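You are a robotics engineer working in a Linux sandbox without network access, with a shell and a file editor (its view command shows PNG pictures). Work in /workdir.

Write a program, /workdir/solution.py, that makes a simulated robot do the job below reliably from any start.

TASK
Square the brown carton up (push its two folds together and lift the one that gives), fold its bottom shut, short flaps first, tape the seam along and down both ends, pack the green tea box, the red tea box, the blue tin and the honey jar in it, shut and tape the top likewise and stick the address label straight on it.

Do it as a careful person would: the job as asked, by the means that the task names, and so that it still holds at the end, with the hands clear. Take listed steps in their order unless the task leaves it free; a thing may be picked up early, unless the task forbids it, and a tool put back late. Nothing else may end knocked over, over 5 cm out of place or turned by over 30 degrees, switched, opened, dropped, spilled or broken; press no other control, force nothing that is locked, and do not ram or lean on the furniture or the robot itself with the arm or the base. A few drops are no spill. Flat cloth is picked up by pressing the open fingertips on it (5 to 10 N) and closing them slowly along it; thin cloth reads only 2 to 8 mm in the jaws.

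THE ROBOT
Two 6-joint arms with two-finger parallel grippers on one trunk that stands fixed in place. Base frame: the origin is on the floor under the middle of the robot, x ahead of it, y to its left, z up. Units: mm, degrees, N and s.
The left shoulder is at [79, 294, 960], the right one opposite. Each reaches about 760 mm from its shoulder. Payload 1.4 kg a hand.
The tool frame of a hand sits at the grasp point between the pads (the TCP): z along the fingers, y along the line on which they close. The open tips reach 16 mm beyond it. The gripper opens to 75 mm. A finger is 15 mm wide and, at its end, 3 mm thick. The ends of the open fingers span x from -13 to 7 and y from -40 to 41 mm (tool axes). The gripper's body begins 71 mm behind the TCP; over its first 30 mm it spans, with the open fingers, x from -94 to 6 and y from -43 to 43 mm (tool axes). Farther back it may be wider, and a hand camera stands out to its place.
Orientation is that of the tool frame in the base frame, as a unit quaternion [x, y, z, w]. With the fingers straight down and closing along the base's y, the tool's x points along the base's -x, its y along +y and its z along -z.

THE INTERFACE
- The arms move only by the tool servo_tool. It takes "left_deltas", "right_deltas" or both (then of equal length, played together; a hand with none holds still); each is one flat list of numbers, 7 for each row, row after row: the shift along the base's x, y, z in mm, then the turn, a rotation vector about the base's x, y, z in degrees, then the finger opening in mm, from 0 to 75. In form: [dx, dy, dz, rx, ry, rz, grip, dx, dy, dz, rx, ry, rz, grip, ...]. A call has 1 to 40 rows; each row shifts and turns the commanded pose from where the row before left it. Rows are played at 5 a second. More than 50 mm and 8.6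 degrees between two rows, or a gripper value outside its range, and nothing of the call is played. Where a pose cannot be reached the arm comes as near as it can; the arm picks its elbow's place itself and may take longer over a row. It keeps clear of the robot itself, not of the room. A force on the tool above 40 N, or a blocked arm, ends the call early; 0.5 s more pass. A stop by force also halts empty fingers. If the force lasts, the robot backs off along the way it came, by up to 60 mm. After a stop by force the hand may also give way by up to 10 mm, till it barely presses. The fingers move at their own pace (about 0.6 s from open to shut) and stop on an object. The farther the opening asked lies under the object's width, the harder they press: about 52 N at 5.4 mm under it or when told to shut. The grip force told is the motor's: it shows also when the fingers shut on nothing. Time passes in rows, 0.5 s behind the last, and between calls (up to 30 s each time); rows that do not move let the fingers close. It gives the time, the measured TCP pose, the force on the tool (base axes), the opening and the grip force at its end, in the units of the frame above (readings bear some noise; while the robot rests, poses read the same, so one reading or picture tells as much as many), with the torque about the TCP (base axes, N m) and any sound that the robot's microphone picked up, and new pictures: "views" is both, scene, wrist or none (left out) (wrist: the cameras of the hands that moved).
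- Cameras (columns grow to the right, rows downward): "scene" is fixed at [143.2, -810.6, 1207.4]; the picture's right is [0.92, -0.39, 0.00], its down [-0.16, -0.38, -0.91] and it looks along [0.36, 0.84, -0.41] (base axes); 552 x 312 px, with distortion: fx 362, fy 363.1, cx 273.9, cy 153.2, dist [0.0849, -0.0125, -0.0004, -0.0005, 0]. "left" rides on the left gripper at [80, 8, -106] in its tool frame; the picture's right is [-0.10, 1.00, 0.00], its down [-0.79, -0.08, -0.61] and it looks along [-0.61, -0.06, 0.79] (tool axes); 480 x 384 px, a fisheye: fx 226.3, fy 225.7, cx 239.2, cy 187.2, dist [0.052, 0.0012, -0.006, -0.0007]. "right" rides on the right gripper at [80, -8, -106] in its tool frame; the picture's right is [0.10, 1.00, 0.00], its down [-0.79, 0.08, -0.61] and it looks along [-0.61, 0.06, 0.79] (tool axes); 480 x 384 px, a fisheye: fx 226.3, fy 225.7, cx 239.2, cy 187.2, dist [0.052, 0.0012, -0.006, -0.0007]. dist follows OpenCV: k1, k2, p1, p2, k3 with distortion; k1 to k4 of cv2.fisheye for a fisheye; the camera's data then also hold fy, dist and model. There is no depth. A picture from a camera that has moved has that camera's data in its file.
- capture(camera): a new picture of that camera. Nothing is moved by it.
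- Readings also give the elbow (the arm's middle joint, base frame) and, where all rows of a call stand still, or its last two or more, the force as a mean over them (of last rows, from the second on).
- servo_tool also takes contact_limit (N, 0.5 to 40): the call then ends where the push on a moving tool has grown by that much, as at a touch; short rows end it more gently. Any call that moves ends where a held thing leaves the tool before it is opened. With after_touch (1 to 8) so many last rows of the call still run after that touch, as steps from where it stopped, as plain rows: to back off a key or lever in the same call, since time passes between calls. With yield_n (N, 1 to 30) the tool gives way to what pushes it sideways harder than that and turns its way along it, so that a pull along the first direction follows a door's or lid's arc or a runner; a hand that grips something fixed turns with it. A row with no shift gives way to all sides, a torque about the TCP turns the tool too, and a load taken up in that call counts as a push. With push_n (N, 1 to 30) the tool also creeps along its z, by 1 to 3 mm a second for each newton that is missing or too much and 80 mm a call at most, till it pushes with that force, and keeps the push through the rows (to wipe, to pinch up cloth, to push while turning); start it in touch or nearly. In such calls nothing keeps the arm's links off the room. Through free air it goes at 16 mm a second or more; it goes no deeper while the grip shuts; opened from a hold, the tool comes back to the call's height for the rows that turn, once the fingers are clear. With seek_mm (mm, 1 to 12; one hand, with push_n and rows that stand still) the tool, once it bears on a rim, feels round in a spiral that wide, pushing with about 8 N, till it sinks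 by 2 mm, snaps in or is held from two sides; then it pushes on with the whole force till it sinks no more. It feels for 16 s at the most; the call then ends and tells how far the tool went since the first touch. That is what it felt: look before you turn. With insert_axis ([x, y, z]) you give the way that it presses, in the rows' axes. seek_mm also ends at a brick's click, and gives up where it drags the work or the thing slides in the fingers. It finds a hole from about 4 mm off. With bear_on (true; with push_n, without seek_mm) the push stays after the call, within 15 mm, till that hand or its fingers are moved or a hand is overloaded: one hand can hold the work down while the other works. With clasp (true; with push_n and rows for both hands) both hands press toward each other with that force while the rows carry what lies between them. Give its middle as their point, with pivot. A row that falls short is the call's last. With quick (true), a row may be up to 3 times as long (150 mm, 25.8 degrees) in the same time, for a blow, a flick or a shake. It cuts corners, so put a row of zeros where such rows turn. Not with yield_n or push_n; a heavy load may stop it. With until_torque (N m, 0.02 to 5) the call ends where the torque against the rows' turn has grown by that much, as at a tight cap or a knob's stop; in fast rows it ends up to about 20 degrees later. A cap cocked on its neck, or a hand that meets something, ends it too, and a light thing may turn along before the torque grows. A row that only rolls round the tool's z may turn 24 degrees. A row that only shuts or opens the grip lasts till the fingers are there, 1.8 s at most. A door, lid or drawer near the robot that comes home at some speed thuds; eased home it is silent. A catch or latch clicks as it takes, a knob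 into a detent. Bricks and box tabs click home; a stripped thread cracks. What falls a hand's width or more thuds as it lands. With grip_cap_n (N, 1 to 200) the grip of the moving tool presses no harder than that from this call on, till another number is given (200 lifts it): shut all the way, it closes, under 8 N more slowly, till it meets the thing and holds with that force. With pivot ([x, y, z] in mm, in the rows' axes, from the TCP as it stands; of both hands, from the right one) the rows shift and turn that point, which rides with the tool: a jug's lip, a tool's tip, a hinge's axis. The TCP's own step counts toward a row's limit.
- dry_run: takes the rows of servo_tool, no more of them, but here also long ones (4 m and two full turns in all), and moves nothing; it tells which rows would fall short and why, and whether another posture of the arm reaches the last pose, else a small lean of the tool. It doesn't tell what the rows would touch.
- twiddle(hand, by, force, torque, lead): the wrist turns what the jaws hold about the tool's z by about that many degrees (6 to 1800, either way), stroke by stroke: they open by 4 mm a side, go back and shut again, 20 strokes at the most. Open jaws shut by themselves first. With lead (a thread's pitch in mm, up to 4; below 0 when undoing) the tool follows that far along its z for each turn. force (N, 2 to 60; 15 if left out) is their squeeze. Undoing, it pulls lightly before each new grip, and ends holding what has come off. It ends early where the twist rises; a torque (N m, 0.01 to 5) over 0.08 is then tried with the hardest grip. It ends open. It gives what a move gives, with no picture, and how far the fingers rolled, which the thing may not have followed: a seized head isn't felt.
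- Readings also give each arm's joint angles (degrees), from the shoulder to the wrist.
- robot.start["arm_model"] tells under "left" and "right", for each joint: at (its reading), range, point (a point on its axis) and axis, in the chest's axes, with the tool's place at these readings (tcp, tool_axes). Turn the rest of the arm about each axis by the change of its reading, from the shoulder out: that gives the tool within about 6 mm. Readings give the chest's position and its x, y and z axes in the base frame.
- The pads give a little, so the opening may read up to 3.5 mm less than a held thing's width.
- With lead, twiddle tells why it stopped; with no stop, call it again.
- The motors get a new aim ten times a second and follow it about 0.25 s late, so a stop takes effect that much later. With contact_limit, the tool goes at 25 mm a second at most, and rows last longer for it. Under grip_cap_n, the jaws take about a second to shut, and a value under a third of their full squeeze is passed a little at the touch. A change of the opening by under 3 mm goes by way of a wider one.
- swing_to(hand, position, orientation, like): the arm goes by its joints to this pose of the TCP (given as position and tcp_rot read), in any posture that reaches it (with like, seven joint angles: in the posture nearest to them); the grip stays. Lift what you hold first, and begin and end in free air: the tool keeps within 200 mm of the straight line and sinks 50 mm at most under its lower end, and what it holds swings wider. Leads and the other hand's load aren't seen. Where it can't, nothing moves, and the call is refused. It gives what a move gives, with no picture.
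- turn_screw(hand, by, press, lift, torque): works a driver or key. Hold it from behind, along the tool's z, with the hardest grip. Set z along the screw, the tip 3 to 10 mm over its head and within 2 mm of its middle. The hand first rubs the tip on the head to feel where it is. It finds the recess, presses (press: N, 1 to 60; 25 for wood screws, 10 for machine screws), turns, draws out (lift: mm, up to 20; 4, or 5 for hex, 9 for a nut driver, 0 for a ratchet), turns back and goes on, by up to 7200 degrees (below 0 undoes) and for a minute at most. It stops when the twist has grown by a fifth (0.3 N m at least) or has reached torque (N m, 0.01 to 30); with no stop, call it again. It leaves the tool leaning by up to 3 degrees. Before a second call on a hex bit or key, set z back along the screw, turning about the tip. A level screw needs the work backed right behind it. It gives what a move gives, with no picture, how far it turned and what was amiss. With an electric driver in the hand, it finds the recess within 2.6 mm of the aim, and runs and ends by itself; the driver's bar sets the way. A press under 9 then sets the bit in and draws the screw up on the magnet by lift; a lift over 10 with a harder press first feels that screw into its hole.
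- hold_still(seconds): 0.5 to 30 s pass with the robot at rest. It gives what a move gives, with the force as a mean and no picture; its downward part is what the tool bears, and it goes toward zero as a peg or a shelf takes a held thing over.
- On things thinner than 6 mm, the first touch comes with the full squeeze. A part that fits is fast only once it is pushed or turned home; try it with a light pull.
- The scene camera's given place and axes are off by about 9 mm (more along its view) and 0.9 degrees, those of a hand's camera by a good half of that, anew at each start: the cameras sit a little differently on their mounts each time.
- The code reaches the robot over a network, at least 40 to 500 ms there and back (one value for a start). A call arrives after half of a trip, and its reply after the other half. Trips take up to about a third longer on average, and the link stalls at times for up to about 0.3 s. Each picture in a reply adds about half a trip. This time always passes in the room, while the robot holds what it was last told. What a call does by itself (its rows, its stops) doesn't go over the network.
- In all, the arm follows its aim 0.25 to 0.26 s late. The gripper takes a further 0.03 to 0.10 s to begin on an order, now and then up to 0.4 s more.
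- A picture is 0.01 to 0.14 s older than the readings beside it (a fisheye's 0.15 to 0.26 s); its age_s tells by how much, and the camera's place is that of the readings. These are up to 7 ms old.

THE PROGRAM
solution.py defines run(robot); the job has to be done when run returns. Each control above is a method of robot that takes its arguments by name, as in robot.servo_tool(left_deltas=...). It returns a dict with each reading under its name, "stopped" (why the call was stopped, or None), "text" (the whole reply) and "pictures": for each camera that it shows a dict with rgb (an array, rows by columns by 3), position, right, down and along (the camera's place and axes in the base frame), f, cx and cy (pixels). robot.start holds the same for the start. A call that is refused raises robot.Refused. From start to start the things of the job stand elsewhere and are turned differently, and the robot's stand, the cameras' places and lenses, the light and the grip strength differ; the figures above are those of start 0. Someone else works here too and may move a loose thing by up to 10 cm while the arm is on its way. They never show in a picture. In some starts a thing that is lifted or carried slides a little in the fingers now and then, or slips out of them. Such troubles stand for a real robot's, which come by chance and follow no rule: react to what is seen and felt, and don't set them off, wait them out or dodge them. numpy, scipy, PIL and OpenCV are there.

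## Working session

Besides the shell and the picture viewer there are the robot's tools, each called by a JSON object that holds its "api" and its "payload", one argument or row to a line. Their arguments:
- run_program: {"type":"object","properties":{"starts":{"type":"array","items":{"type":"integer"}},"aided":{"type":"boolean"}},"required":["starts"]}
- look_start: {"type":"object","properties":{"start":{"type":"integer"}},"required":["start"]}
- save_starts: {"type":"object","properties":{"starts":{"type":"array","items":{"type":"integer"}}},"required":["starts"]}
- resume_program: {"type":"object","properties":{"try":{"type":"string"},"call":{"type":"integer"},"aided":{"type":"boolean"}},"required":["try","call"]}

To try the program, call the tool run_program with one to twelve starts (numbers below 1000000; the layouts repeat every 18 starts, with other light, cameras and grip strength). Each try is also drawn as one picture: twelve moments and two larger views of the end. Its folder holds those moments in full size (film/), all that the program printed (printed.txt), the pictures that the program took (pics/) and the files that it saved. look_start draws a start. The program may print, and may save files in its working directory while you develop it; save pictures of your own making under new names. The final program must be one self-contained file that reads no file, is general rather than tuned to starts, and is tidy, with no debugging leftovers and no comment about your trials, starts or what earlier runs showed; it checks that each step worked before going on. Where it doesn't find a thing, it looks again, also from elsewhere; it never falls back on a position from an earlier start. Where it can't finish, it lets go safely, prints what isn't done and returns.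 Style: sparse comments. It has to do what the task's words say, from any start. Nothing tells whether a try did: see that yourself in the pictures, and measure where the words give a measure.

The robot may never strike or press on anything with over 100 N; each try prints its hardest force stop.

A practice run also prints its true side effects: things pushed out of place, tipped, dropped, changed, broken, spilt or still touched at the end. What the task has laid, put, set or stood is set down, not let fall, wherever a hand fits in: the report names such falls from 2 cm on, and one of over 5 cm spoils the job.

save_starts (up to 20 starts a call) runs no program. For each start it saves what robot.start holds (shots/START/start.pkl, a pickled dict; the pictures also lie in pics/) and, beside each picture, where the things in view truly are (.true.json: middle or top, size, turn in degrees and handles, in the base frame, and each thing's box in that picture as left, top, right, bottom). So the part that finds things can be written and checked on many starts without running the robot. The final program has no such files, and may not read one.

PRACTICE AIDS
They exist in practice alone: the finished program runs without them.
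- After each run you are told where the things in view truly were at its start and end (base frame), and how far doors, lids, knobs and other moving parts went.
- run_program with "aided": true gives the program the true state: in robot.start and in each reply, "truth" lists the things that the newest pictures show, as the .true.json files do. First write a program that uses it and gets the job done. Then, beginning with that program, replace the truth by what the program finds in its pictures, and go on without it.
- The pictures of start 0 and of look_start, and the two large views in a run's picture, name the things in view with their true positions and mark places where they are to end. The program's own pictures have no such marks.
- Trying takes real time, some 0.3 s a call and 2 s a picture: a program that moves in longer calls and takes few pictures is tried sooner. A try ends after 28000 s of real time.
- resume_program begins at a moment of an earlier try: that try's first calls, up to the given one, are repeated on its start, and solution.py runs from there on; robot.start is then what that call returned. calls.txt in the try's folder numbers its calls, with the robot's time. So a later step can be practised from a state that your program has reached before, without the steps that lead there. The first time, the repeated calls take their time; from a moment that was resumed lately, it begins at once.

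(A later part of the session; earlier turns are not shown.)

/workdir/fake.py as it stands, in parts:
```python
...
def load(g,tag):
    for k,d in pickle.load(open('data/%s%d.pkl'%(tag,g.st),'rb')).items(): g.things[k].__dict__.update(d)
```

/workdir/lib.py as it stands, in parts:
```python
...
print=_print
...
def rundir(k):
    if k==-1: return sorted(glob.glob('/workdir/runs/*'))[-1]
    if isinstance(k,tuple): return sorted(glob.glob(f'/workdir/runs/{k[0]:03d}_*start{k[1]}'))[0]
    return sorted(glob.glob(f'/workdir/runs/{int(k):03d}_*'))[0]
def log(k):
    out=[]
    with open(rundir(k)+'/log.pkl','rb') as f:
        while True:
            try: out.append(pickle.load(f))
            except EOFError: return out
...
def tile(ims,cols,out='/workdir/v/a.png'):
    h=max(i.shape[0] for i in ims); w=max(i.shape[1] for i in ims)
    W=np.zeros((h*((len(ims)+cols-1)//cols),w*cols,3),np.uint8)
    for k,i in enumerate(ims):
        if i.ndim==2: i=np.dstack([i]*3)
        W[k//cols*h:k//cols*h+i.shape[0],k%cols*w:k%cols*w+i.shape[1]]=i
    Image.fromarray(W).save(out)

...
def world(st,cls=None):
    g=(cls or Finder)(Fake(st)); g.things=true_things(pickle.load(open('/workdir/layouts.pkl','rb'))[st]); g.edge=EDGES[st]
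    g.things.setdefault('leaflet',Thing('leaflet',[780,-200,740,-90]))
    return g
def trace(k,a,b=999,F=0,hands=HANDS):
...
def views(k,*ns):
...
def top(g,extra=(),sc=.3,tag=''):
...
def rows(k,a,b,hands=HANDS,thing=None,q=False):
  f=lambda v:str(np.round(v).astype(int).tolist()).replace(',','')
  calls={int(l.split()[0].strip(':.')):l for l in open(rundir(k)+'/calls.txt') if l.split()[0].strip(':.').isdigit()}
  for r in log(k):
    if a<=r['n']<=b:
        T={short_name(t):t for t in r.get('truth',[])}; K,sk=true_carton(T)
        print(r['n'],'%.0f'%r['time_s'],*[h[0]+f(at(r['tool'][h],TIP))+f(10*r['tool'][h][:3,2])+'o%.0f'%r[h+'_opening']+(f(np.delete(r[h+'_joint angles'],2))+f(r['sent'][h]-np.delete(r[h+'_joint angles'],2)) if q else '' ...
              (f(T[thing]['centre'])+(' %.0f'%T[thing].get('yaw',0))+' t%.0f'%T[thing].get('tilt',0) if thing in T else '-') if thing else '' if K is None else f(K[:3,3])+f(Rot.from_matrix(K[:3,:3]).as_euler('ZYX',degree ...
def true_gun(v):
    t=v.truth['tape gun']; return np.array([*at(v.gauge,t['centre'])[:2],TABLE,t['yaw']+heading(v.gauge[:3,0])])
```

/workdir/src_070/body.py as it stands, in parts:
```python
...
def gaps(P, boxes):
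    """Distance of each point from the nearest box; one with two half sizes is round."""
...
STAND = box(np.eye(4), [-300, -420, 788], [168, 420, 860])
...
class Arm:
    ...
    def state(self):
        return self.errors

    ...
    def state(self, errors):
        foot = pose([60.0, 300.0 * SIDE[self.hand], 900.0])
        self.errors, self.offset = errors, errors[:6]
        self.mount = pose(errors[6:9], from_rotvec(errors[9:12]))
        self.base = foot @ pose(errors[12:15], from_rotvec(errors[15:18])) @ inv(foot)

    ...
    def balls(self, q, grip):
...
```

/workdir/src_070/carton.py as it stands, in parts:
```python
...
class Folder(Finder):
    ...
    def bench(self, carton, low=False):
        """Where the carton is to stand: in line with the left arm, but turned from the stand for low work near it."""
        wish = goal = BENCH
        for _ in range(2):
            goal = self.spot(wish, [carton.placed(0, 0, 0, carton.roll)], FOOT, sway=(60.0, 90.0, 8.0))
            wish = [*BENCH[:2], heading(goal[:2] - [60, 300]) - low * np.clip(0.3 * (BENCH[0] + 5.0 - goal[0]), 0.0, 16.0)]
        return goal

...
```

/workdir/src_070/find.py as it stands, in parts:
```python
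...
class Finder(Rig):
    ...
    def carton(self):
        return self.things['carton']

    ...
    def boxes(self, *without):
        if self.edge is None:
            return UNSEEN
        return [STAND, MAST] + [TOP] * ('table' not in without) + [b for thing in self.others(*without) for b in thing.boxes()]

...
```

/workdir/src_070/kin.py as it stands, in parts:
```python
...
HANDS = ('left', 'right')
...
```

```bash
cd /workdir && cat > t.py <<'E'
from lib import *
k=(71,76)
rows(k,38,75,hands=['right'],thing='tape gun',q=True)
print()
rows(k,94,100,hands=['right'],thing='tape gun',q=True)
print()
rows(k,152,160,hands=['right'],thing='tape gun',q=True)
print()
rows(k,194,200,hands=['right'],thing='tape gun',q=True)
E
python3 t.py; ls runs/071_start76 | head -40; ls runs/071_start76/pics | head -60 | tr '\n' ' '
```

```text
38 125 r[305 -409 859][-1 6 -8]o75[-37 39 90 80 67 -20][0 0 0 0 0 0] [353 -523 769] 13 t0
39 155 r[323 -412 855][0 6 -8]o75[-37 39 90 80 67 -20][0 0 0 0 0 0] [353 -523 769] 13 t0
40 160 r[323 -412 855][0 6 -8]o75[-37 39 90 80 67 -20][0 0 0 0 0 0] [353 -523 769] 13 t0
41 161 r[323 -412 855][0 6 -8]o75[-37 39 90 80 67 -20][0 0 0 0 0 0] [353 -523 769] 13 t0
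42 162 r[323 -412 855][0 6 -8]o75[-37 39 90 80 67 -20][0 0 0 0 0 0] [353 -523 769] 13 t0
43 163 r[323 -412 855][0 6 -8]o75[-37 39 90 80 67 -20][0 0 0 0 0 0] [353 -523 769] 13 t0
44 164 r[323 -412 854][0 6 -8]o0[-37 40 90 80 67 -20][0 0 0 0 0 0] [353 -523 769] 13 t0
45 167 r[389 -395 765][0 1 -10]o0[-14 39 101 47 89 -30][0 0 0 0 0 0] [353 -523 769] 13 t0
46 168 r[390 -396 749][0 1 -10]o0[-15 41 102 44 89 -30][0 1 0 0 0 0] [353 -523 769] 13 t0
47 171 r[384 -387 740][0 1 -10]o0[-14 42 104 42 88 -29][1 1 1 2 -2 1] [353 -523 769] 13 t0
48 176 r[357 -418 741][1 -2 -10]o0[-14 30 124 20 104 -8][1 0 0 0 -2 1] [353 -523 769] 13 t0
49 179 r[357 -427 765][1 -2 -10]o0[-16 26 122 24 103 -9][0 -1 0 0 0 0] [353 -523 769] 13 t0
50 182 r[361 -313 972][0 2 -10]o0[-4 10 92 80 79 -55][1 0 -1 1 0 0] -
51 184 r[360 -313 974][0 2 -10]o75[-4 10 92 81 79 -55][0 0 0 0 0 0] -
52 187 r[360 -312 974][0 2 -10]o75[-4 10 92 81 79 -55][0 0 0 0 0 0] [353 -523 769] 13 t0
53 188 r[360 -312 974][0 2 -10]o75[-4 10 92 81 79 -55][0 0 0 0 0 0] [353 -523 769] 13 t0
54 192 r[361 -433 1027][3 -1 -9]o75[-25 5 85 75 90 0][0 0 -1 0 0 0] [353 -523 769] 13 t0
55 194 r[361 -433 1027][3 -1 -9]o75[-25 5 85 74 90 0][0 0 -1 0 0 0] [353 -523 769] 13 t0
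56 197 r[361 -433 1027][3 -1 -9]o75[-25 5 85 74 90 0][0 0 -1 0 0 0] [353 -523 769] 13 t0
57 198 r[361 -433 1027][3 -1 -9]o75[-25 5 85 74 90 0][0 0 -1 0 0 0] [353 -523 769] 13 t0
58 201 r[361 -433 1027][3 -1 -9]o75[-25 5 85 74 90 0][0 0 -1 0 0 0] [353 -523 769] 13 t0
59 202 r[361 -433 1027][3 -1 -9]o75[-25 5 85 74 90 0][0 0 -1 0 0 0] [353 -523 769] 13 t0
60 204 r[361 -433 1027][3 -1 -9]o75[-25 5 85 74 90 0][0 0 -1 0 0 0] [353 -523 769] 13 t0
61 206 r[361 -433 1027][3 -1 -9]o75[-25 5 85 74 90 0][0 0 -1 0 0 0] [353 -523 769] 13 t0
62 207 r[361 -433 1027][3 -1 -9]o75[-25 5 85 74 90 0][0 0 -1 0 0 0] [353 -523 769] 13 t0
63 208 r[361 -433 1027][3 -1 -9]o75[-25 5 85 74 90 0][0 0 -1 0 0 0] [353 -523 769] 13 t0
64 209 r[361 -433 1027][3 -1 -9]o75[-25 5 85 74 90 0][0 0 -1 0 0 0] [353 -523 769] 13 t0
65 211 r[361 -433 1027][3 -1 -9]o75[-25 5 85 74 90 0][0 0 -1 0 0 0] [353 -523 769] 13 t0
66 213 r[361 -433 1027][3 -1 -9]o75[-25 5 85 74 90 0][0 0 -1 0 0 0] [353 -523 769] 13 t0
67 214 r[361 -433 1027][3 -1 -9]o75[-25 5 85 74 90 0][0 0 -1 0 0 0] [353 -523 769] 13 t0
68 216 r[267 -395 786][-2 5 -8]o75[-33 39 108 64 76 -31][0 1 0 0 0 0] [353 -523 769] 13 t0
69 218 r[266 -386 781][-2 5 -8]o74[-32 38 110 62 75 -31][1 3 2 -4 0 1] [352 -519 772] 13 t9
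70 218 r[264 -385 778][-2 5 -9]o74[-31 38 111 60 77 -29][0 6 3 -5 0 0] [352 -519 772] 13 t9
71 219 r[264 -385 778][-2 5 -9]o74[-32 38 111 60 76 -30][1 6 3 -5 -1 0] [352 -519 772] 13 t9
72 222 r[271 -370 773][-2 5 -9]o74[-30 37 114 56 74 -25][2 6 4 -1 -5 -1] [356 -512 772] 12 t9
73 223 r[271 -370 773][-2 5 -9]o74[-30 37 114 56 74 -25][2 6 4 -1 -5 -1] [356 -512 772] 12 t9
74 226 r[271 -370 773][-2 5 -9]o74[-30 37 114 56 74 -25][2 6 4 -1 -5 -1] [356 -511 772] 12 t9
75 228 r[268 -377 787][-2 5 -9]o75[-31 36 112 61 74 -27][0 1 0 0 0 0] [357 -517 769] 12 t0

94 265 r[367 -431 1003][3 -1 -10]o75[-24 8 88 72 90 0][0 0 0 0 0 0] [357 -517 769] 12 t0
95 266 r[367 -431 1003][3 -1 -10]o75[-24 8 88 72 90 0][0 0 0 0 0 0] [357 -517 769] 12 t0
96 268 r[270 -390 785][-2 5 -9]o75[-32 39 108 64 77 -29][-1 3 3 -2 -1 -2] [357 -517 769] 12 t0
97 269 r[271 -390 786][-2 5 -9]o75[-32 39 108 64 77 -29][-1 3 3 -2 -1 -2] [357 -517 769] 12 t0
98 270 r[271 -391 786][-2 5 -9]o75[-32 39 108 64 77 -29][0 0 0 0 0 0] [357 -517 769] 12 t0
99 271 r[270 -390 785][-2 5 -9]o75[-32 39 108 64 77 -29][0 0 0 0 0 0] [357 -517 769] 12 t0
100 272 r[270 -390 785][-2 5 -9]o75[-32 39 108 64 77 -29][0 0 0 0 0 0] [357 -517 769] 12 t0

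152 379 r[367 -433 1004][3 -1 -10]o75[-25 8 87 72 89 0][0 0 0 0 0 0] [357 -519 769] 11 t0
153 382 r[270 -386 784][-2 5 -8]o74[-32 39 108 63 75 -31][0 3 2 -2 1 0] [356 -514 772] 11 t9
154 383 r[269 -383 776][-2 5 -9]o74[-32 38 111 59 75 -30][1 6 3 -4 0 1] [356 -514 772] 11 t9
155 384 r[268 -382 776][-2 5 -9]o74[-31 38 112 59 76 -29][1 6 3 -4 0 1] [356 -514 772] 11 t9
156 385 r[269 -383 777][-2 5 -9]o74[-31 38 112 59 76 -29][0 6 3 -4 0 0] [356 -514 772] 11 t9
157 388 r[273 -375 772][-2 5 -9]o74[-30 37 114 56 75 -24][2 6 4 -1 -6 -1] [356 -514 772] 11 t9
158 388 r[273 -375 772][-2 5 -9]o74[-30 37 114 56 75 -24][2 6 4 -1 -6 -1] [356 -514 772] 11 t9
159 391 r[273 -375 772][-2 5 -9]o74[-30 37 114 56 75 -24][2 6 4 -1 -6 -1] [356 -514 772] 11 t9
160 393 r[270 -381 785][-2 5 -9]o75[-31 36 112 60 76 -25][0 1 0 0 0 0] [357 -518 769] 11 t0

194 469 r[364 -433 1024][3 -1 -10]o75[-25 6 84 75 90 0][0 0 0 0 0 0] [357 -518 769] 11 t0
195 472 r[267 -379 783][-1 5 -9]o75[-33 33 116 56 72 -30][0 1 0 0 0 0] [357 -518 769] 11 t0
196 473 r[264 -367 760][-1 5 -9]o75[-31 36 119 50 72 -28][0 0 0 -1 0 0] [357 -518 769] 11 t0
197 474 r[267 -368 762][-1 5 -9]o75[-31 34 120 49 72 -28][0 0 0 0 0 0] [357 -518 769] 11 t0
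198 476 r[268 -349 760][-1 5 -9]o75[-29 34 122 48 69 -26][1 0 1 1 -3 1] [357 -518 769] 11 t0
199 477 r[269 -348 760][-1 5 -9]o75[-29 34 122 47 69 -25][1 0 1 1 -4 1] [357 -518 769] 11 t0
200 479 r[272 -343 793][-1 5 -9]o75[-26 27 122 52 70 -23][1 -1 0 2 -3 1] [357 -518 769] 11 t0
calls.txt
film
film.png
log.pkl
out.txt
pics
printed.txt
solution.py
state038_s1.pkl
state216_s2.pkl
state233_s3.pkl
state331_s4.pkl
state414_s5.pkl
state444_s6.pkl
state471_s7.pkl
state514_s8.pkl
state540_s9.pkl
state588_s10.pkl
state708_s11.pkl
state889_s12.pkl
state926_s13.pkl
state946_s14.pkl
view000l.pkl
view000r.pkl
view003l.pkl
view005l.pkl
view007l.pkl
view009l.pkl
view011l.pkl
view012l.pkl
view013l.pkl
view014l.pkl
view015l.pkl
view016l.pkl
view017l.pkl
view018l.pkl
view019l.pkl
view020l.pkl
view021l.pkl
view024r.pkl
000_left.json 000_left.png 000_right.json 000_right.png 000_scene.json 000_scene.png 004_left.json 004_left.png 006_left.json 006_left.png 009_left.json 009_left.png 012_left.json 012_left.png 014_left.json 014_left.png 016_left.json 016_left.png 018_left.json 018_left.png 019_left.json 019_left.png 021_left.json 021_left.png 022_left.json 022_left.png 023_left.json 023_left.png 025_left.json 025_left.png 026_left.json 026_left.png 028_left.json 028_left.png 029_left.json 029_left.png 034_right.json 034_right.png 036_right.json 036_right.png 039_right.json 039_right.png 040_right.json 040_right.png 042_right.json 042_right.png 043_right.json 043_right.png 045_right.json 045_right.png 047_right.json 047_right.png 049_right.json 049_right.png 050_right.json 050_right.png 052_right.json 052_right.png 054_right.json 054_right.png 
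```

```bash
cd /workdir && cat > t.py <<'E'
from lib import *
k=(71,76)
V=views(k,52,53,78,79,180,181)
L={r['n']:r for r in log(k)}
for v in V: print(v.n,v.arm.hand,v.things['carton'].state[:5],v.things['tape gun'].state,true_gun(v))
v=[v for v in V if v.arm.hand=='right'][0]
g=world(4,Folder); g.things=v.things; g.arm['right']=v.arm
ims=[top(g,sc=.6)]
for n in (68,69,70,72,96,196,198):
    q=np.delete(L[n]['right_joint angles'],2); P=v.arm.balls(q,75)
    for name,t in list(g.things.items())+[('stand',None)]:
        d=gaps(P,t.boxes() if t else [STAND])-v.arm.radii
        if d.min()<25: print(n,name,d.argmin(),d.min().round(1),P[d.argmin()].round())
tile(ims,1)
E
python3 t.py; cat src/find.py | sed -n 1,60p
```

```text
53 left [ 384.6 -232.3  746.3  -98.2    2.1] [ 369.8 -518.2  740.    12.7    0.     0. ] [ 369.1 -518.7  740.    13.3]
79 right [ 392.2 -156.7  818.9  -98.1   90. ] [ 369.8 -518.2  740.    12.7    0.     0. ] [ 373.1 -512.7  740.    12.3]
180 left [ 389.3 -216.2  751.3  -97.2    2.2] [ 369.8 -518.2  740.    12.7    0.     0. ] [ 373.1 -513.7  740.    11.3]
68 tape gun 31 7.6 [ 352. -476.  812.]
69 tape gun 31 5.3 [ 351. -467.  807.]
70 tape gun 31 5.0 [ 349. -466.  806.]
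72 tape gun 31 7.2 [ 351. -455.  803.]
96 tape gun 31 7.2 [ 355. -472.  812.]
196 tape gun 31 13.1 [ 342. -453.  794.]
196 stand 48 16.8 [ 194. -426.  889.]
198 tape gun 31 22.7 [ 345. -436.  794.]
198 stand 48 15.2 [ 195. -410.  886.]


PARK = np.array([-25.0, 5.0, 85.0, 75.0, 90.0, 0.0])
UNSEEN = [STAND, MAST, box(np.eye(4), [0, -2000, 0], [2000, 2000, 830]),
          box(pose([500, -280, TABLE], turn(Y, 36)), [0, -330, 0], [100, 330, 340])]
OVERVIEW = {'left': [(600, 30), (600, 230), (450, 340), (310, 230), (330, 30)], 'right': [(470, -620), (620, -300), (400, -200)]}
GAUGING = {  # postures that tell the joints' errors apart while the middle of the table is in view
    'left': [(49, 40, 68, 71, 77, -85), (46, 43, 75, 44, 47, -98), (26, 38, 124, -51, 16, -101), (19, 25, 146, -69, 22, -100),
             (23, -12, 139, -10, 47, -68), (50, 2, 132, -17, 84, 7), (20, 25, 142, -53, 42, 96), (52, 14, 126, -25, 71, 84),
             (48, 61, 41, 58, 84, 44), (10, 50, 69, 74, 53, 14)],
    'right': [(37, 49, 73, 79, 139, 11), (35, 45, 63, 78, 97, 53), (36, 10, 132, 2, 134, 99), (51, 5, 145, -2, 147, -9),
              (41, 4, 141, 35, 118, -101), (-18, 47, 58, 78, 60, -88), (-32, -3, 140, 9, 30, -97), (-49, 28, 124, 66, 25, -33),
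              (-26, -23, 121, 70, 32, 3), (-37, 39, 90, 80, 67, -20)]}
WHERE = {  # the hand that sees it best, the middle and half range of x, y and heading, and the search's grain
    'carton': ('right', (430, -240, -90), (230, 230, 45), 20),
    'leaflet': ('right', (630, -260, -90), (190, 230, 20), 16),
    'tape gun': ('right', (510, -570, 10), (270, 230, 60), 11),
    'label feeder': ('left', (590, 90, -90), (280, 280, 50), 14),
    'green tea box': ('left', (480, 120, 0), (320, 330, 90), 13),
    'red tea box': ('left', (480, 120, 0), (320, 330, 90), 13),
    'blue tin': ('left', (480, 120, 0), (320, 330, 0), 5),
    'honey jar': ('left', (480, 120, 0), (320, 330, 0), 5),
}


def slack(thing):
    return [15.0, 15.0, 0.0, 6.0 * (thing.name not in GOODS[2:])]


def tint(views):
    """Sets each camera's gains roughly by the colour of its own fingers."""
    P = grid((-35, -25, -15), (-37, 37), (-60, -50, -40))
    for arm in {view.arm for view in views}:
        rgb = np.vstack([sample(v.raw, v.project(at(arm.tool(v.q), P))) for v in views if v.arm is arm]).mean(0)
        arm.gain = np.float32(FINGER_RGB * rgb[1] / rgb)


def balance(views, carton):
    """Sets each camera's gains by the colour of the flat carton."""
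    P = at(carton.T, grid(range(-140, 141, 20), [4], range(-80, 81, 20)))
    for arm in {view.arm for view in views}:
        rgb = np.vstack([view.colours(P) for view in views if view.arm is arm])
        if len(rgb) > 30:
            arm.gain = np.float32(arm.gain * CARD_RGB / np.median(rgb, 0))


def table_edge(views, boxes):
    """The x from which on the bare places have the table's colour."""
    xs = np.arange(100.0, 520.0, 4.0)
    P, like, seen = grid(xs, range(-600, 301, 10), [TABLE]).reshape(len(xs), -1, 3), 0.0, 0.0
    for view in views:
        px = view.project(P)
        weight = sample(view.clear, px) * (gaps(P, boxes) > 25.0)
        like = like + (weight * likeness(sample(view.rgb, px), TEAL)).sum(1)
        seen = seen + weight.sum(1)
    return xs[np.argmin(np.cumsum(like - 0.3 * seen))]


class Finder(Rig):
    """Keeps track of the things on the table."""
```

View /workdir/v/a.png

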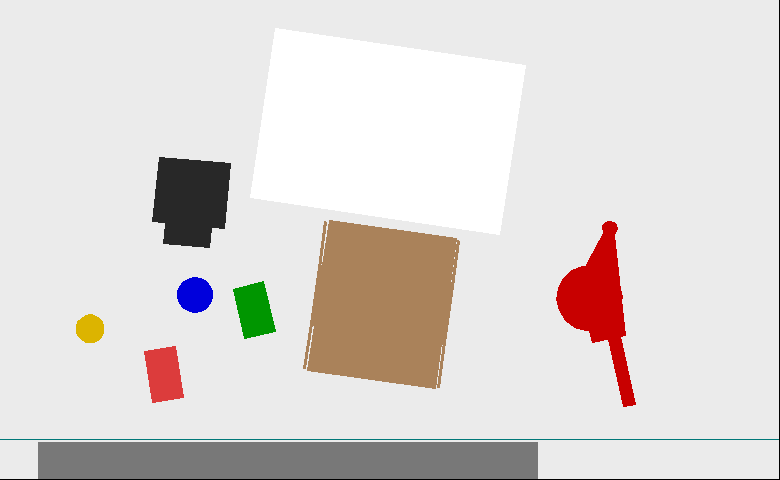

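```bash
cd /workdir && grep -vE "^#[0-9]+ t[0-9]+ -?[0-9]+ [0-9]+ \[" runs/071_start52/out.txt | tail -42 | cut -c1-200; echo; grep -vE "^#[0-9]+ t[0-9]+ -?[0-9]+ [0-9]+ \[" runs/071_start83/out.txt | tail -24 | cut -c1-170
```

```text
#78 t229 arc 70 [0.4 -3.7 -2 ] [4.8 -5.4 -8.5] dC[-2 -2 -5][-0 -0 -0] lw67 rb5
#79 t232 arc 95 [3.3 -4.5 -3 ] [4.8 -5.4 -8.5] dC[-3 -0 -5][-0 -0 -0] lw93 rb5
#80 t235 arc 115 [2.8 -2.2 -1 ] [4.8 -5.4 -8.5] dC[-2 1 -5][0 -0 0] lw112 rb5
#81 t237 arc 122 [4.4 -2.2 -1 ] [4.8 -5.4 -8.5] dC[-3 1 -5][-0 -0 0] lw120 rb5
#82 t238 arc 127 [3.9 -2.8 -2.2] [4.8 -5.4 -8.5] dC[-3 2 -5][-0 -0 -0] lw124 rb5
#83 t239 arc 131 [4.4 -1.9 -1.4] [4.8 -5.4 -8.5] dC[-3 2 -5][-0 -0 0] lw129 rb4
#84 t256 held r[-20 -100 131] dC[-4 1 -5][-0 -0 -0] lw129 rb4
#91 t279 == s2 [84 0 -1 0 -0] dC[1 1 1][-0 -0 -0] lw84
#101 t309 lead 2.5 dC[-46 48 78][-85 35 35] lw80
#107 t322 == s3 [81 2 1 1 -1] dC[1 -0 -3][-0 0 0] lw80
#121 t347 lead 2.5 dC[-3 -1 -2][0 -0 0] lw91 rb2
#145 t400 ends [3 3.5] l[-56 2 38] r[58 -2 48] dC[-1 -1 -2][-0 0 -0] lb109 lw87 rb90
#161 t432 deep 3.2 r[-78 -2 -2] dC[-0 -1 -2][0 0 -0] lb154 lw87 rb50
#168 t461 tucked [87 50.3 -3.1 103 -4.1] dC[-1 -0 -1][-0 0 -0] lb101 lw87 rb50
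#179 t483 deep 2.8 r[59 24 38] dC[-3 -0 -1][0 -0 0] lb93 lw87 rb100
#186 t510 twist 2.5 [-0.3 0.1 -0.9] dC[-3 2 -1][-0 -0 -0] fb78 lb93 lw87 rb101
#198 t544 twist 2.5 [0.9 1.5 -1.6] dC[0 -2 -1][0 0 -0] bb70 fb37 lb93 lw90 rb88
#205 t563 == s4 [90 88 39 93 39] dC[1 0 -1][-0 0 0] bb40 fb37 lb93 lw90 rb86
#209 t573 gun 0.79 [513 -600 740 25 0 0] dC[1 0 -1][0 0 0] bb40 fb37 lb93 lw90 rb86
#232 ['heard: thud']
#233 TROUBLE dropped seal:1904 tape:1860 gauge_gun:2306
#249 t664 gun 0.62 [645 -519 758 118 -90 -20] dC[0 0 -1][0 0 -0] bb49 fb53 lb93 lw90 rb87
#253 t675 gun 0.56 [646 -518 756 118 -89 -20] dC[0 -0 -1][-0 -0 -0] bb49 fb53 lb93 lw90 rb87
#253 t675 shift [646 -518 756 118 -89 -20] to [621 -426 756 118 -89 -20] at 0
#266 t714 gun 0.37 [616 -424 757 126 -87 -20] dC[0 0 -1][0 0 -0] bb49 fb53 lb93 lw90 rb87
#270 t726 gun 0.45 [617 -425 758 126 -89 -21] dC[0 -0 -1][-0 -0 -0] bb49 fb53 lb93 lw90 rb87
#270 t726 shift [617 -425 758 126 -89 -21] to [547 -529 740 126 0 -0] at 45
why shift_gun r 2.8 1:room28=0.2 3:carton48=0.3
#283 t765 gun 0.74 [554 -525 740 125 0 0] dC[0 0 -1][0 0 -0] bb49 fb53 lb93 lw90 rb87
#283 t765 shift [554 -525 740 125 0 0] to [501 -598 740 32 0 0] at 14
#291 MOVED tape gun [-39 -80 7]
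#292 MOVED tape gun [9 -7 -8]
#297 t798 gun 0.78 [525 -609 740 35 0 0]
#297 t798 shift [525 -609 740 35 0 0] to [501 -598 740 32 0 0] at 45
#311 t835 gun 0.80 [502 -594 740 32 0 0]
why deed l 3.2 6:carton5=0.1
#318 TROUBLE a flap is not in the hand seal:1903 align:1424 deed:1295
#332 t883 gun 0.81 [501 -595 740 32 0 0] dC[0 -0 -1][0 0 0] bb53 fb52 lb93 lw90 rb87
why deed l 3.8 6:carton21=0.1
#335 MOVED green tea box [-10 10 0]
#339 TROUBLE a flap is not in the hand seal:1903 align:1424 deed:1295
EXC Failed('a flap is not in the hand') run:2315 attempt:2162 seal:1903 align:1424 deed:1295

#561 t1411 deep 3.1 r[-77 -1 -3] dC[-1 0 -2][0 -0 0] lt153 lw90
#568 t1440 tucked [90.4 50.8 -2 95 -2.1] dC[-1 -0 -2][0 0 0] lt93 lw90 rt50
#578 t1461 deep 3.5 r[54 22 38] dC[-1 -0 -2][-0 -0 0] lt93 rt99 rw90
#586 t1490 twist 2.6 [-1.7 -3 -1.3] dC[-1 0 -2][-0 -0 -0] bt77 lt93 lw90 rt99
#598 t1523 twist 2.6 [1.3 1.4 -4 ] dC[-1 1 -2][-0 0 -1] bt43 ft63 lt93 lw90 rt88
#605 t1540 == s11 [91 90 35 95 45] dC[-0 0 -2][-0 0 0] bt43 ft35 lt93 lw90 rt86
#609 t1551 gun 0.78 [533 -644 740 21 0 0] dC[0 0 -2][0 0 0] bt43 ft35 lt93 lw90 rt86
#627 TROUBLE the right arm cannot reach [495 -679 849] seal:1904 tape:1841 take_gun:1764 move:787 reach:780
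#649 t1640 gun 0.79 [534 -646 740 21 0 0] dC[0 0 -2][0 0 0] bt52 ft53 lt93 lw90 rt87
#670 TROUBLE the right arm cannot reach [496 -681 849] seal:1904 tape:1841 take_gun:1764 move:787 reach:780
#692 t1731 gun 0.78 [535 -650 740 21 0 0] dC[0 0 -2][0 0 0] bt52 ft52 lt92 lw90 rt87
#692 t1731 shift [535 -650 740 21 0 0] to [530 -643 740 21 0 0] at 45
#700 MOVED tape gun [-5 8 0]
#706 t1761 gun 0.76 [530 -641 740 21 0 0]
#731 TROUBLE dropped seal:1904 tape:1860 gauge_gun:2306
#735 MOVED tape gun [-25 -20 6]
#736 MOVED green tea box [14 15 0]
#736 MOVED red tea box [8 26 0]
#736 MOVED blue tin [1 9 0]
#736 MOVED honey jar [-5 16 0]
#737 MOVED tape gun [46 -255 -97]
#738 MOVED tape gun [11 -3 -18]
#741 MOVED tape gun [3 1 -9]
EXC Failed('dropped') run:2315 attempt:2162 seal:1904 tape:1860 gauge_gun:2306
```

```bash
cd /workdir && sed -n 60,200p src/find.py; cat exp/drop2.py go.py
```

```text
    """Keeps track of the things on the table."""

    def __init__(self, robot):
        super().__init__(robot)
        self.things, self.edge, self.idle = {}, None, {}

    @property
    def carton(self):
        return self.things['carton']

    def others(self, *names):
        return [thing for name, thing in self.things.items() if name not in names]

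    def boxes(self, *without):
        if self.edge is None:
            return UNSEEN
        return [STAND, MAST] + [TOP] * ('table' not in without) + [b for thing in self.others(*without) for b in thing.boxes()]

    def park(self, *hands):
        for h in hands:
            if np.abs(self.aim[h] - PARK).max() > 0.1:
                self.travel(h, PARK)

    def travel(self, h, goal, grip=None, **options):
        """Moves the other hand out of the way first, if it is idle and in the way."""
        goal, rest = goal if np.ndim(goal) == 1 else self.reach(h, goal), other(h)
        if self.aim[rest] is self.idle.get(rest):
            if self.arm[h].clearance(np.linspace(self.aim[h], goal, 12)[4:], 75.0, [], other=self.shape(rest)).min() < 4.0:
                self.idle = {}
                self.park(rest)
        super().travel(h, goal, grip, **options)

    def view(self, h):
        shapes = [self.shape(hand) for hand in HANDS]
        return View(self.now['pictures'][h], self.arm[h], self.q[h], *map(np.concatenate, zip(*shapes)))

    def look(self, h, target, distance=280.0, towards=Z):
        self.travel(h, self.vantage(h, target, distance, towards))
        self.jaws(h, 75.0, views='wrist')
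        self.idle[h] = self.aim[h]
        return self.view(h)

    def locate(self, views, thing, ranges, grain):
        """Searches round where the thing is thought to be, coarsely and then finely."""
        size = max(np.linalg.norm(at(T, prism.corners)[:, :2] - thing.state[:2], axis=1).max() for T, prism in thing.parts())
        steps = np.array([grain, grain, np.degrees(1.5 * grain / size)])
        taken = [t.state[:2] for t in self.others(thing.name) if t.name in GOODS and thing.name in GOODS]
        for fineness in (1.0, 0.4):
            tried = [np.linspace(-r, r, 1 + 2 * int(np.ceil(r / s / fineness))) for r, s in zip(ranges, steps)]
            score = search(views, thing, *tried, max(4.0, 0.8 * fineness * grain), taken)
            ranges = np.minimum(ranges, 1.6 * steps)
        return score

    def find(self, name, views):
        """Searches the thing's whole part of the table, with more pictures from other sides if need be."""
        h, (x, y, yaw), ranges, grain = WHERE[name]
        views = [view for view in views if view.arm.hand == h or name in ('carton', 'leaflet')]
        for side in (None, -0.5 * X + 0.4 * Y, -0.5 * X - 0.4 * Y):
            if side is not None:
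                self.park(other(h))
                views = [self.look(h, [*spot, TABLE], 330.0, Z + side) for spot in OVERVIEW[h]]
            thing = Carton(x, y, yaw) if name == 'carton' else Gun(x, y, yaw) if name == 'tape gun' else Thing(name, [x, y, TABLE, yaw])
            if views and self.locate(views, thing, ranges, grain) > (0.38 if name in GOODS else 0.24):
                self.things[name] = thing
                return thing
        raise Failed(f'the {name} is not to be seen')

    def match(self, views, guesses, spread, enough):
        """The first of the guesses that can be fitted to the pictures, near where it stands or else farther off."""
        name, tried = guesses[0].name, []
        grain, turns = (WHERE[name][3], WHERE[name][2][2]) if name in WHERE else (12, 45)
        widest = (280, 280, min(3 * turns, 180))
        for ranges in (None, (30, 30, min(turns, 10)), (120, 120, turns), widest):
            for guess in guesses[:1] if ranges is widest else guesses:
                thing = guess.changed(guess.state)
                if ranges:
                    self.locate(views, thing, ranges, grain)
                for _ in range(2):
                    share, count = fit(views, [thing], [spread], self.others(name), (14, 9, 6, 4, 2.5))[0]
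                    if name != 'carton' or thing.roll or not read_flaps(views, thing):
                        break
                tried.append((share * (count >= 7), thing))
                if tried[-1][0] > enough + 0.2:
                    return thing
        share, thing = max(tried, key=lambda t: t[0])
        return thing if share > enough else None

    def review(self, guesses, hands, spread=None, enough=0.4, distance=230.0):
        """Looks at a thing again, from elsewhere if need be, and notes how it stands now."""
        name, centre = guesses[0].name, guesses[0].state[:3]
        for wider, side in ((1.0, -0.2 * X), (1.4, -0.6 * X), (1.4, 0.3 * X)):
            views = []
            for h in sorted(hands, key=lambda h: np.linalg.norm(self.tool(h)[:3, 3] - centre)):
                for lean in ([0.6 * SIDE[h]] if len(hands) > 1 else [0.4, -0.2]):
                    views.append(self.look(h, centre, wider * distance, Z + side + lean * Y))
            thing = self.match(views, guesses, spread or slack(guesses[0]), enough)
            if thing:
                self.things[name] = thing
                return thing
        raise Failed(f'the {name} is not where it should be')

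    def unmoved(self, h, name):
        """Looks from where the hand hovers, notes the thing's place and tells whether that is much as before."""
        before = self.things[name]
        self.jaws(h, self.grip[h], views='wrist')
        thing = self.match([self.view(h)], [before], slack(before), 0.4)
        if thing and np.abs(wrap(thing.state - before.state)).max() < 8.0:
            self.things[name] = thing
            return True
        self.review([thing or before], [h])
        return False

    def survey(self):
        """Finds everything, and gauges both arms on it."""
        high, views, arms = [self.view(h) for h in HANDS], [], list(self.arm.values())
        for h in HANDS:
            self.park(other(h))
            high += [self.look(h, [*spot, TABLE], 330.0) for spot in OVERVIEW[h]]
            for q in GAUGING[h]:
                self.travel(h, np.array(q, float), views='wrist', rest=2, step=40.0)
                views.append(self.view(h))
        views += high
        tint(views)
        carton = self.find('carton', high)
        for used, reaches in ((high, (25, 18, 12, 8)), (views, (20, 14, 9, 6, 4))):
            balance(views, carton)
            fit(used, [carton], [slack(carton)], (), reaches, arms)
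        balance(views, carton)
        for name in list(WHERE)[1:]:
            self.find(name, high)
        things, leaflet = self.others('leaflet'), self.things['leaflet']
        if fit(views, things, [slack(t) for t in things], [leaflet], (7, 4, 2.5, 2.5), arms)[0][0] < 0.6:
            raise Failed('the pictures of the carton do not agree')
        fit(views, [leaflet], [slack(leaflet)], things, (10, 6, 4))
        self.edge = table_edge(high, [b for thing in things for b in thing.boxes()])


class G(Dev, Job):
    gauged = 0
    def trouble(self, e):
        import traceback
        print('#%d TROUBLE %s %s' % (self.n, str(e)[:120], ' '.join('%s:%d' % (t.name, t.lineno) for t in traceback.extract_tb(e.__traceback__)[1:])))
    def gauge_gun(self):
        if self.done == self.when and not self.gauged:
            self.gauged = 1
            self.jaws('right', 30.0); self.jaws('right', 0.0)
            raise Failed('dropped')
        return super().gauge_gun()

@guarded
def run(robot):
    g = G(robot, RES)
    if not RES: g.when = (4, 11, 11)[int(np.sum(robot.start['pictures']['scene']['rgb'], dtype=np.int64)) % 3]
    for k, (name, step) in enumerate(g.steps()):
        if k < getattr(g, 'done', 0): continue
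        g.attempt(step); g.done = k + 1; g.mark('s%d' % (k + 1))
        if g.done == UPTO: break


class G(Dev, Job):
    def trouble(self, e):
        import traceback
        print('#%d TROUBLE %s %s' % (self.n, str(e)[:120], ' '.join('%s:%d' % (t.name, t.lineno) for t in traceback.extract_tb(e.__traceback__)[1:])))

@guarded
def run(robot):
    g = G(robot, RES)
    for k, (name, step) in enumerate(g.steps()):
        if k < getattr(g, 'done', 0): continue
        g.attempt(step); g.done = k + 1; g.mark('s%d' % (k + 1))
        if g.done == UPTO: break
```

```bash
cd /workdir && cat > t.py <<'E'
from lib import *
k=(71,52)
for v in views(k,209,311,332):
    g=world(16,Taper); g.things=v.things; g.edge=pickle.load(open(glob.glob(rundir(k)+'/state*')[0],'rb'))['self']['edge']
    print(v.n,g.edge,g.carton.place,g.carton.state[4:9],g.things['tape gun'].state,g.bench(g.carton,False))
tile([top(g,sc=.5)],1)
trace(k,311,320,hands=['left'])
trace(k,332,340,hands=['left'])
E
python3 t.py
```

```text
209 296.0 [ 409.4 -168.1  -54.1    0. ] [90.4 87.9 39.1 93.2 39.3] [ 513.8 -600.2  740.    24.3    0.     0. ] [ 414.1 -176.8  -53.7]
311 296.0 [ 430.7 -131.   -68.5    0. ] [89.1 88.8 50.5 92.6 52.9] [ 500.8 -597.8  740.    32.3    0.     0. ] [ 413.2 -174.9  -53.6]
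332 296.0 [ 409.9 -133.5  -60.3    0. ] [90.1 88.9 54.3 92.4 52.5] [ 502.  -593.7  740.    32.4    0.     0. ] [ 413.2 -176.8  -53.3]
311 835 l[-125 11 181] C[431 -131 866] [-69 0 0] sk90 bb49 fb53 lb93 rb87
312 840 l[-125 11 181] C[431 -131 866] [-69 0 0] sk90 bb49 fb53 lb93 rb87
313 841 l[-125 11 181] C[431 -131 866] [-69 0 0] sk90 bb49 fb53 lb93 rb87
314 846 l[-66 14 121] C[427 -129 866] [-67 0 0] sk90 bb53 fb53 lb93 rb87
315 847 l[-67 11 116] C[426 -129 866] [-66 0 0] sk90 bb57 fb53 lb93 rb88
316 848 l[-66 13 115] C[426 -129 866] [-66 0 0] sk90 bb58 fb53 lb93 rb88
317 849 l[-67 2 100] C[417 -134 866] [-63 0 0] sk90 bb73 fb53 lb93 rb89
318 851 l[-66 13 97] C[410 -136 866] [-60 0 0] sk90 bb63 fb53 lb93 rb88
319 852 l[-66 14 97] C[410 -136 866] [-60 0 0] sk90 bb63 fb53 lb93 rb88
320 853 l[-94 21 98] C[408 -134 867] [-60 0 0] sk90 bb60 fb53 lb93 rb88
332 883 l[-139 83 176] C[410 -134 866] [-60 0 0] sk90 bb53 fb52 lb93 rb87
333 888 l[-139 83 176] C[410 -134 866] [-60 0 0] sk90 bb53 fb52 lb93 rb87
334 889 l[-139 83 177] C[410 -134 866] [-60 0 0] sk90 bb53 fb52 lb93 rb87
335 896 l[-32 20 115] C[382 -124 876] [-59 -6 2] sk90 bb68 fb52 lb93 rb88
336 897 l[-31 17 106] C[380 -121 878] [-58 -8 3] sk90 bb73 fb52 lb93 rb88
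337 898 l[-31 18 106] C[381 -121 878] [-58 -8 3] sk90 bb73 fb52 lb93 rb88
338 900 l[-52 32 101] C[388 -128 869] [-60 -2 1] sk90 bb77 fb54 lb93 rb89
339 902 l[-60 31 98] C[392 -132 866] [-60 0 0] sk90 bb61 fb53 lb93 rb88
340 902 l[-59 29 97] C[391 -131 867] [-60 0 0] sk90 bb62 fb53 lb93 rb88
```

View /workdir/v/a.png

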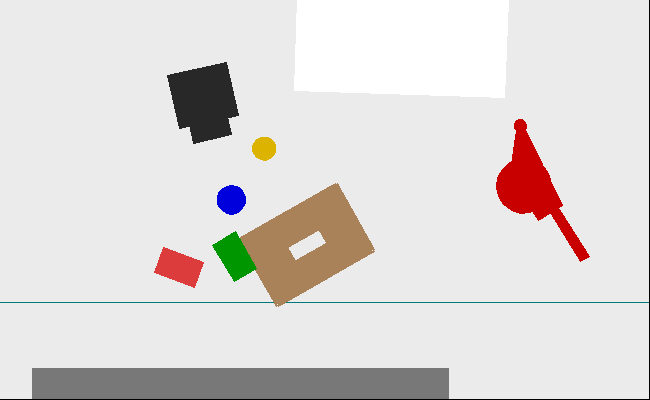

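```bash
cd /workdir && cat > t.py <<'E'
from lib import *
k=(71,52)
rows(k,229,240,hands=HANDS)
print()
k=(71,83)
rows(k,728,742,hands=HANDS,thing='tape gun')
E
python3 t.py; cat runs/071_start83/printed.txt | tail -5
```

```text
229 610 l[400 -158 922][4 -5 -8]o20 r[482 -637 753][3 2 -9]o22 [419 -167 866][-54 0 0]
230 613 l[400 -158 922][4 -5 -8]o20 r[482 -635 829][3 2 -9]o22 [419 -167 866][-54 0 0]
231 620 l[400 -158 923][4 -5 -8]o20 r[534 -312 1059][8 6 -3]o22 [419 -167 866][-54 0 0]
232 622 l[400 -158 923][4 -5 -8]o20 r[539 -311 1081][8 6 -3]o30 [418 -167 866][-54 0 0]
233 623 l[400 -158 923][4 -5 -8]o20 r[541 -311 1087][8 6 -3]o0 [418 -167 866][-54 0 0]
234 625 l[403 -163 941][4 -5 -7]o20 r[541 -311 1087][8 6 -3]o0 [421 -171 866][-54 0 0]
235 627 l[392 -146 971][4 -5 -7]o20 r[541 -311 1087][8 6 -3]o0 [421 -169 866][-54 0 0]
236 628 l[392 -146 969][4 -5 -7]o20 r[546 -309 1119][8 6 -2]o0 [421 -169 866][-54 0 0]
237 630 l[392 -146 969][4 -5 -7]o20 r[522 -330 1156][8 6 -1]o0 [421 -169 866][-54 0 0]
238 636 l[336 430 1026][2 1 -10]o20 r[522 -330 1156][8 6 -1]o0 [438 -131 866][-69 0 0]
239 636 l[336 430 1026][2 1 -10]o20 r[516 -328 1133][8 6 -2]o0 [438 -131 866][-69 0 0]
240 638 l[336 430 1026][2 1 -10]o20 r[516 -328 1129][8 6 -2]o60 [438 -131 866][-69 0 0]

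728 1801 l[434 -161 848][4 -5 -8]o21 r[493 -678 834][3 1 -9]o22 [529 -641 848] 22 t0
729 1809 l[434 -161 848][4 -5 -8]o21 r[574 -320 985][8 6 -3]o22 [571 -342 942] -74 t90
730 1810 l[434 -161 848][4 -4 -8]o21 r[582 -322 1011][8 6 -3]o30 -
731 1812 l[434 -161 848][4 -4 -8]o21 r[580 -314 1021][8 6 -3]o22 -
732 1814 l[436 -165 863][4 -5 -8]o21 r[580 -314 1021][8 6 -3]o22 -
733 1816 l[423 -149 891][4 -5 -8]o20 r[580 -314 1021][8 6 -3]o22 [581 -336 896] -23 t91
734 1817 l[423 -149 891][4 -5 -8]o20 r[580 -312 1024][8 6 -3]o22 [582 -337 896] -23 t91
735 1818 l[423 -149 891][4 -5 -8]o20 r[556 -335 1030][8 6 -3]o22 [557 -357 902] -24 t91
736 1824 l[349 444 1029][3 2 -9]o20 r[556 -335 1030][8 6 -3]o22 [557 -357 902] -25 t91
737 1831 l[348 445 1029][3 2 -9]o20 r[488 -679 808][3 1 -10]o22 [603 -612 805] 22 t8
738 1832 l[348 445 1029][3 2 -9]o20 r[499 -681 789][3 1 -9]o22 [614 -615 787] 22 t8
739 1834 l[348 445 1029][3 2 -9]o20 r[501 -678 785][3 1 -9]o22 [616 -614 786] 22 t7
740 1834 l[348 445 1029][3 2 -9]o20 r[500 -678 784][4 1 -9]o22 [616 -613 785] 22 t7
741 1836 l[348 445 1029][3 2 -9]o20 r[504 -677 766][4 1 -9]o22 [619 -612 776] 22 t4
742 1837 l[348 445 1029][3 2 -9]o20 r[500 -677 752][3 1 -9]o22 [616 -611 769] 22 t0
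```

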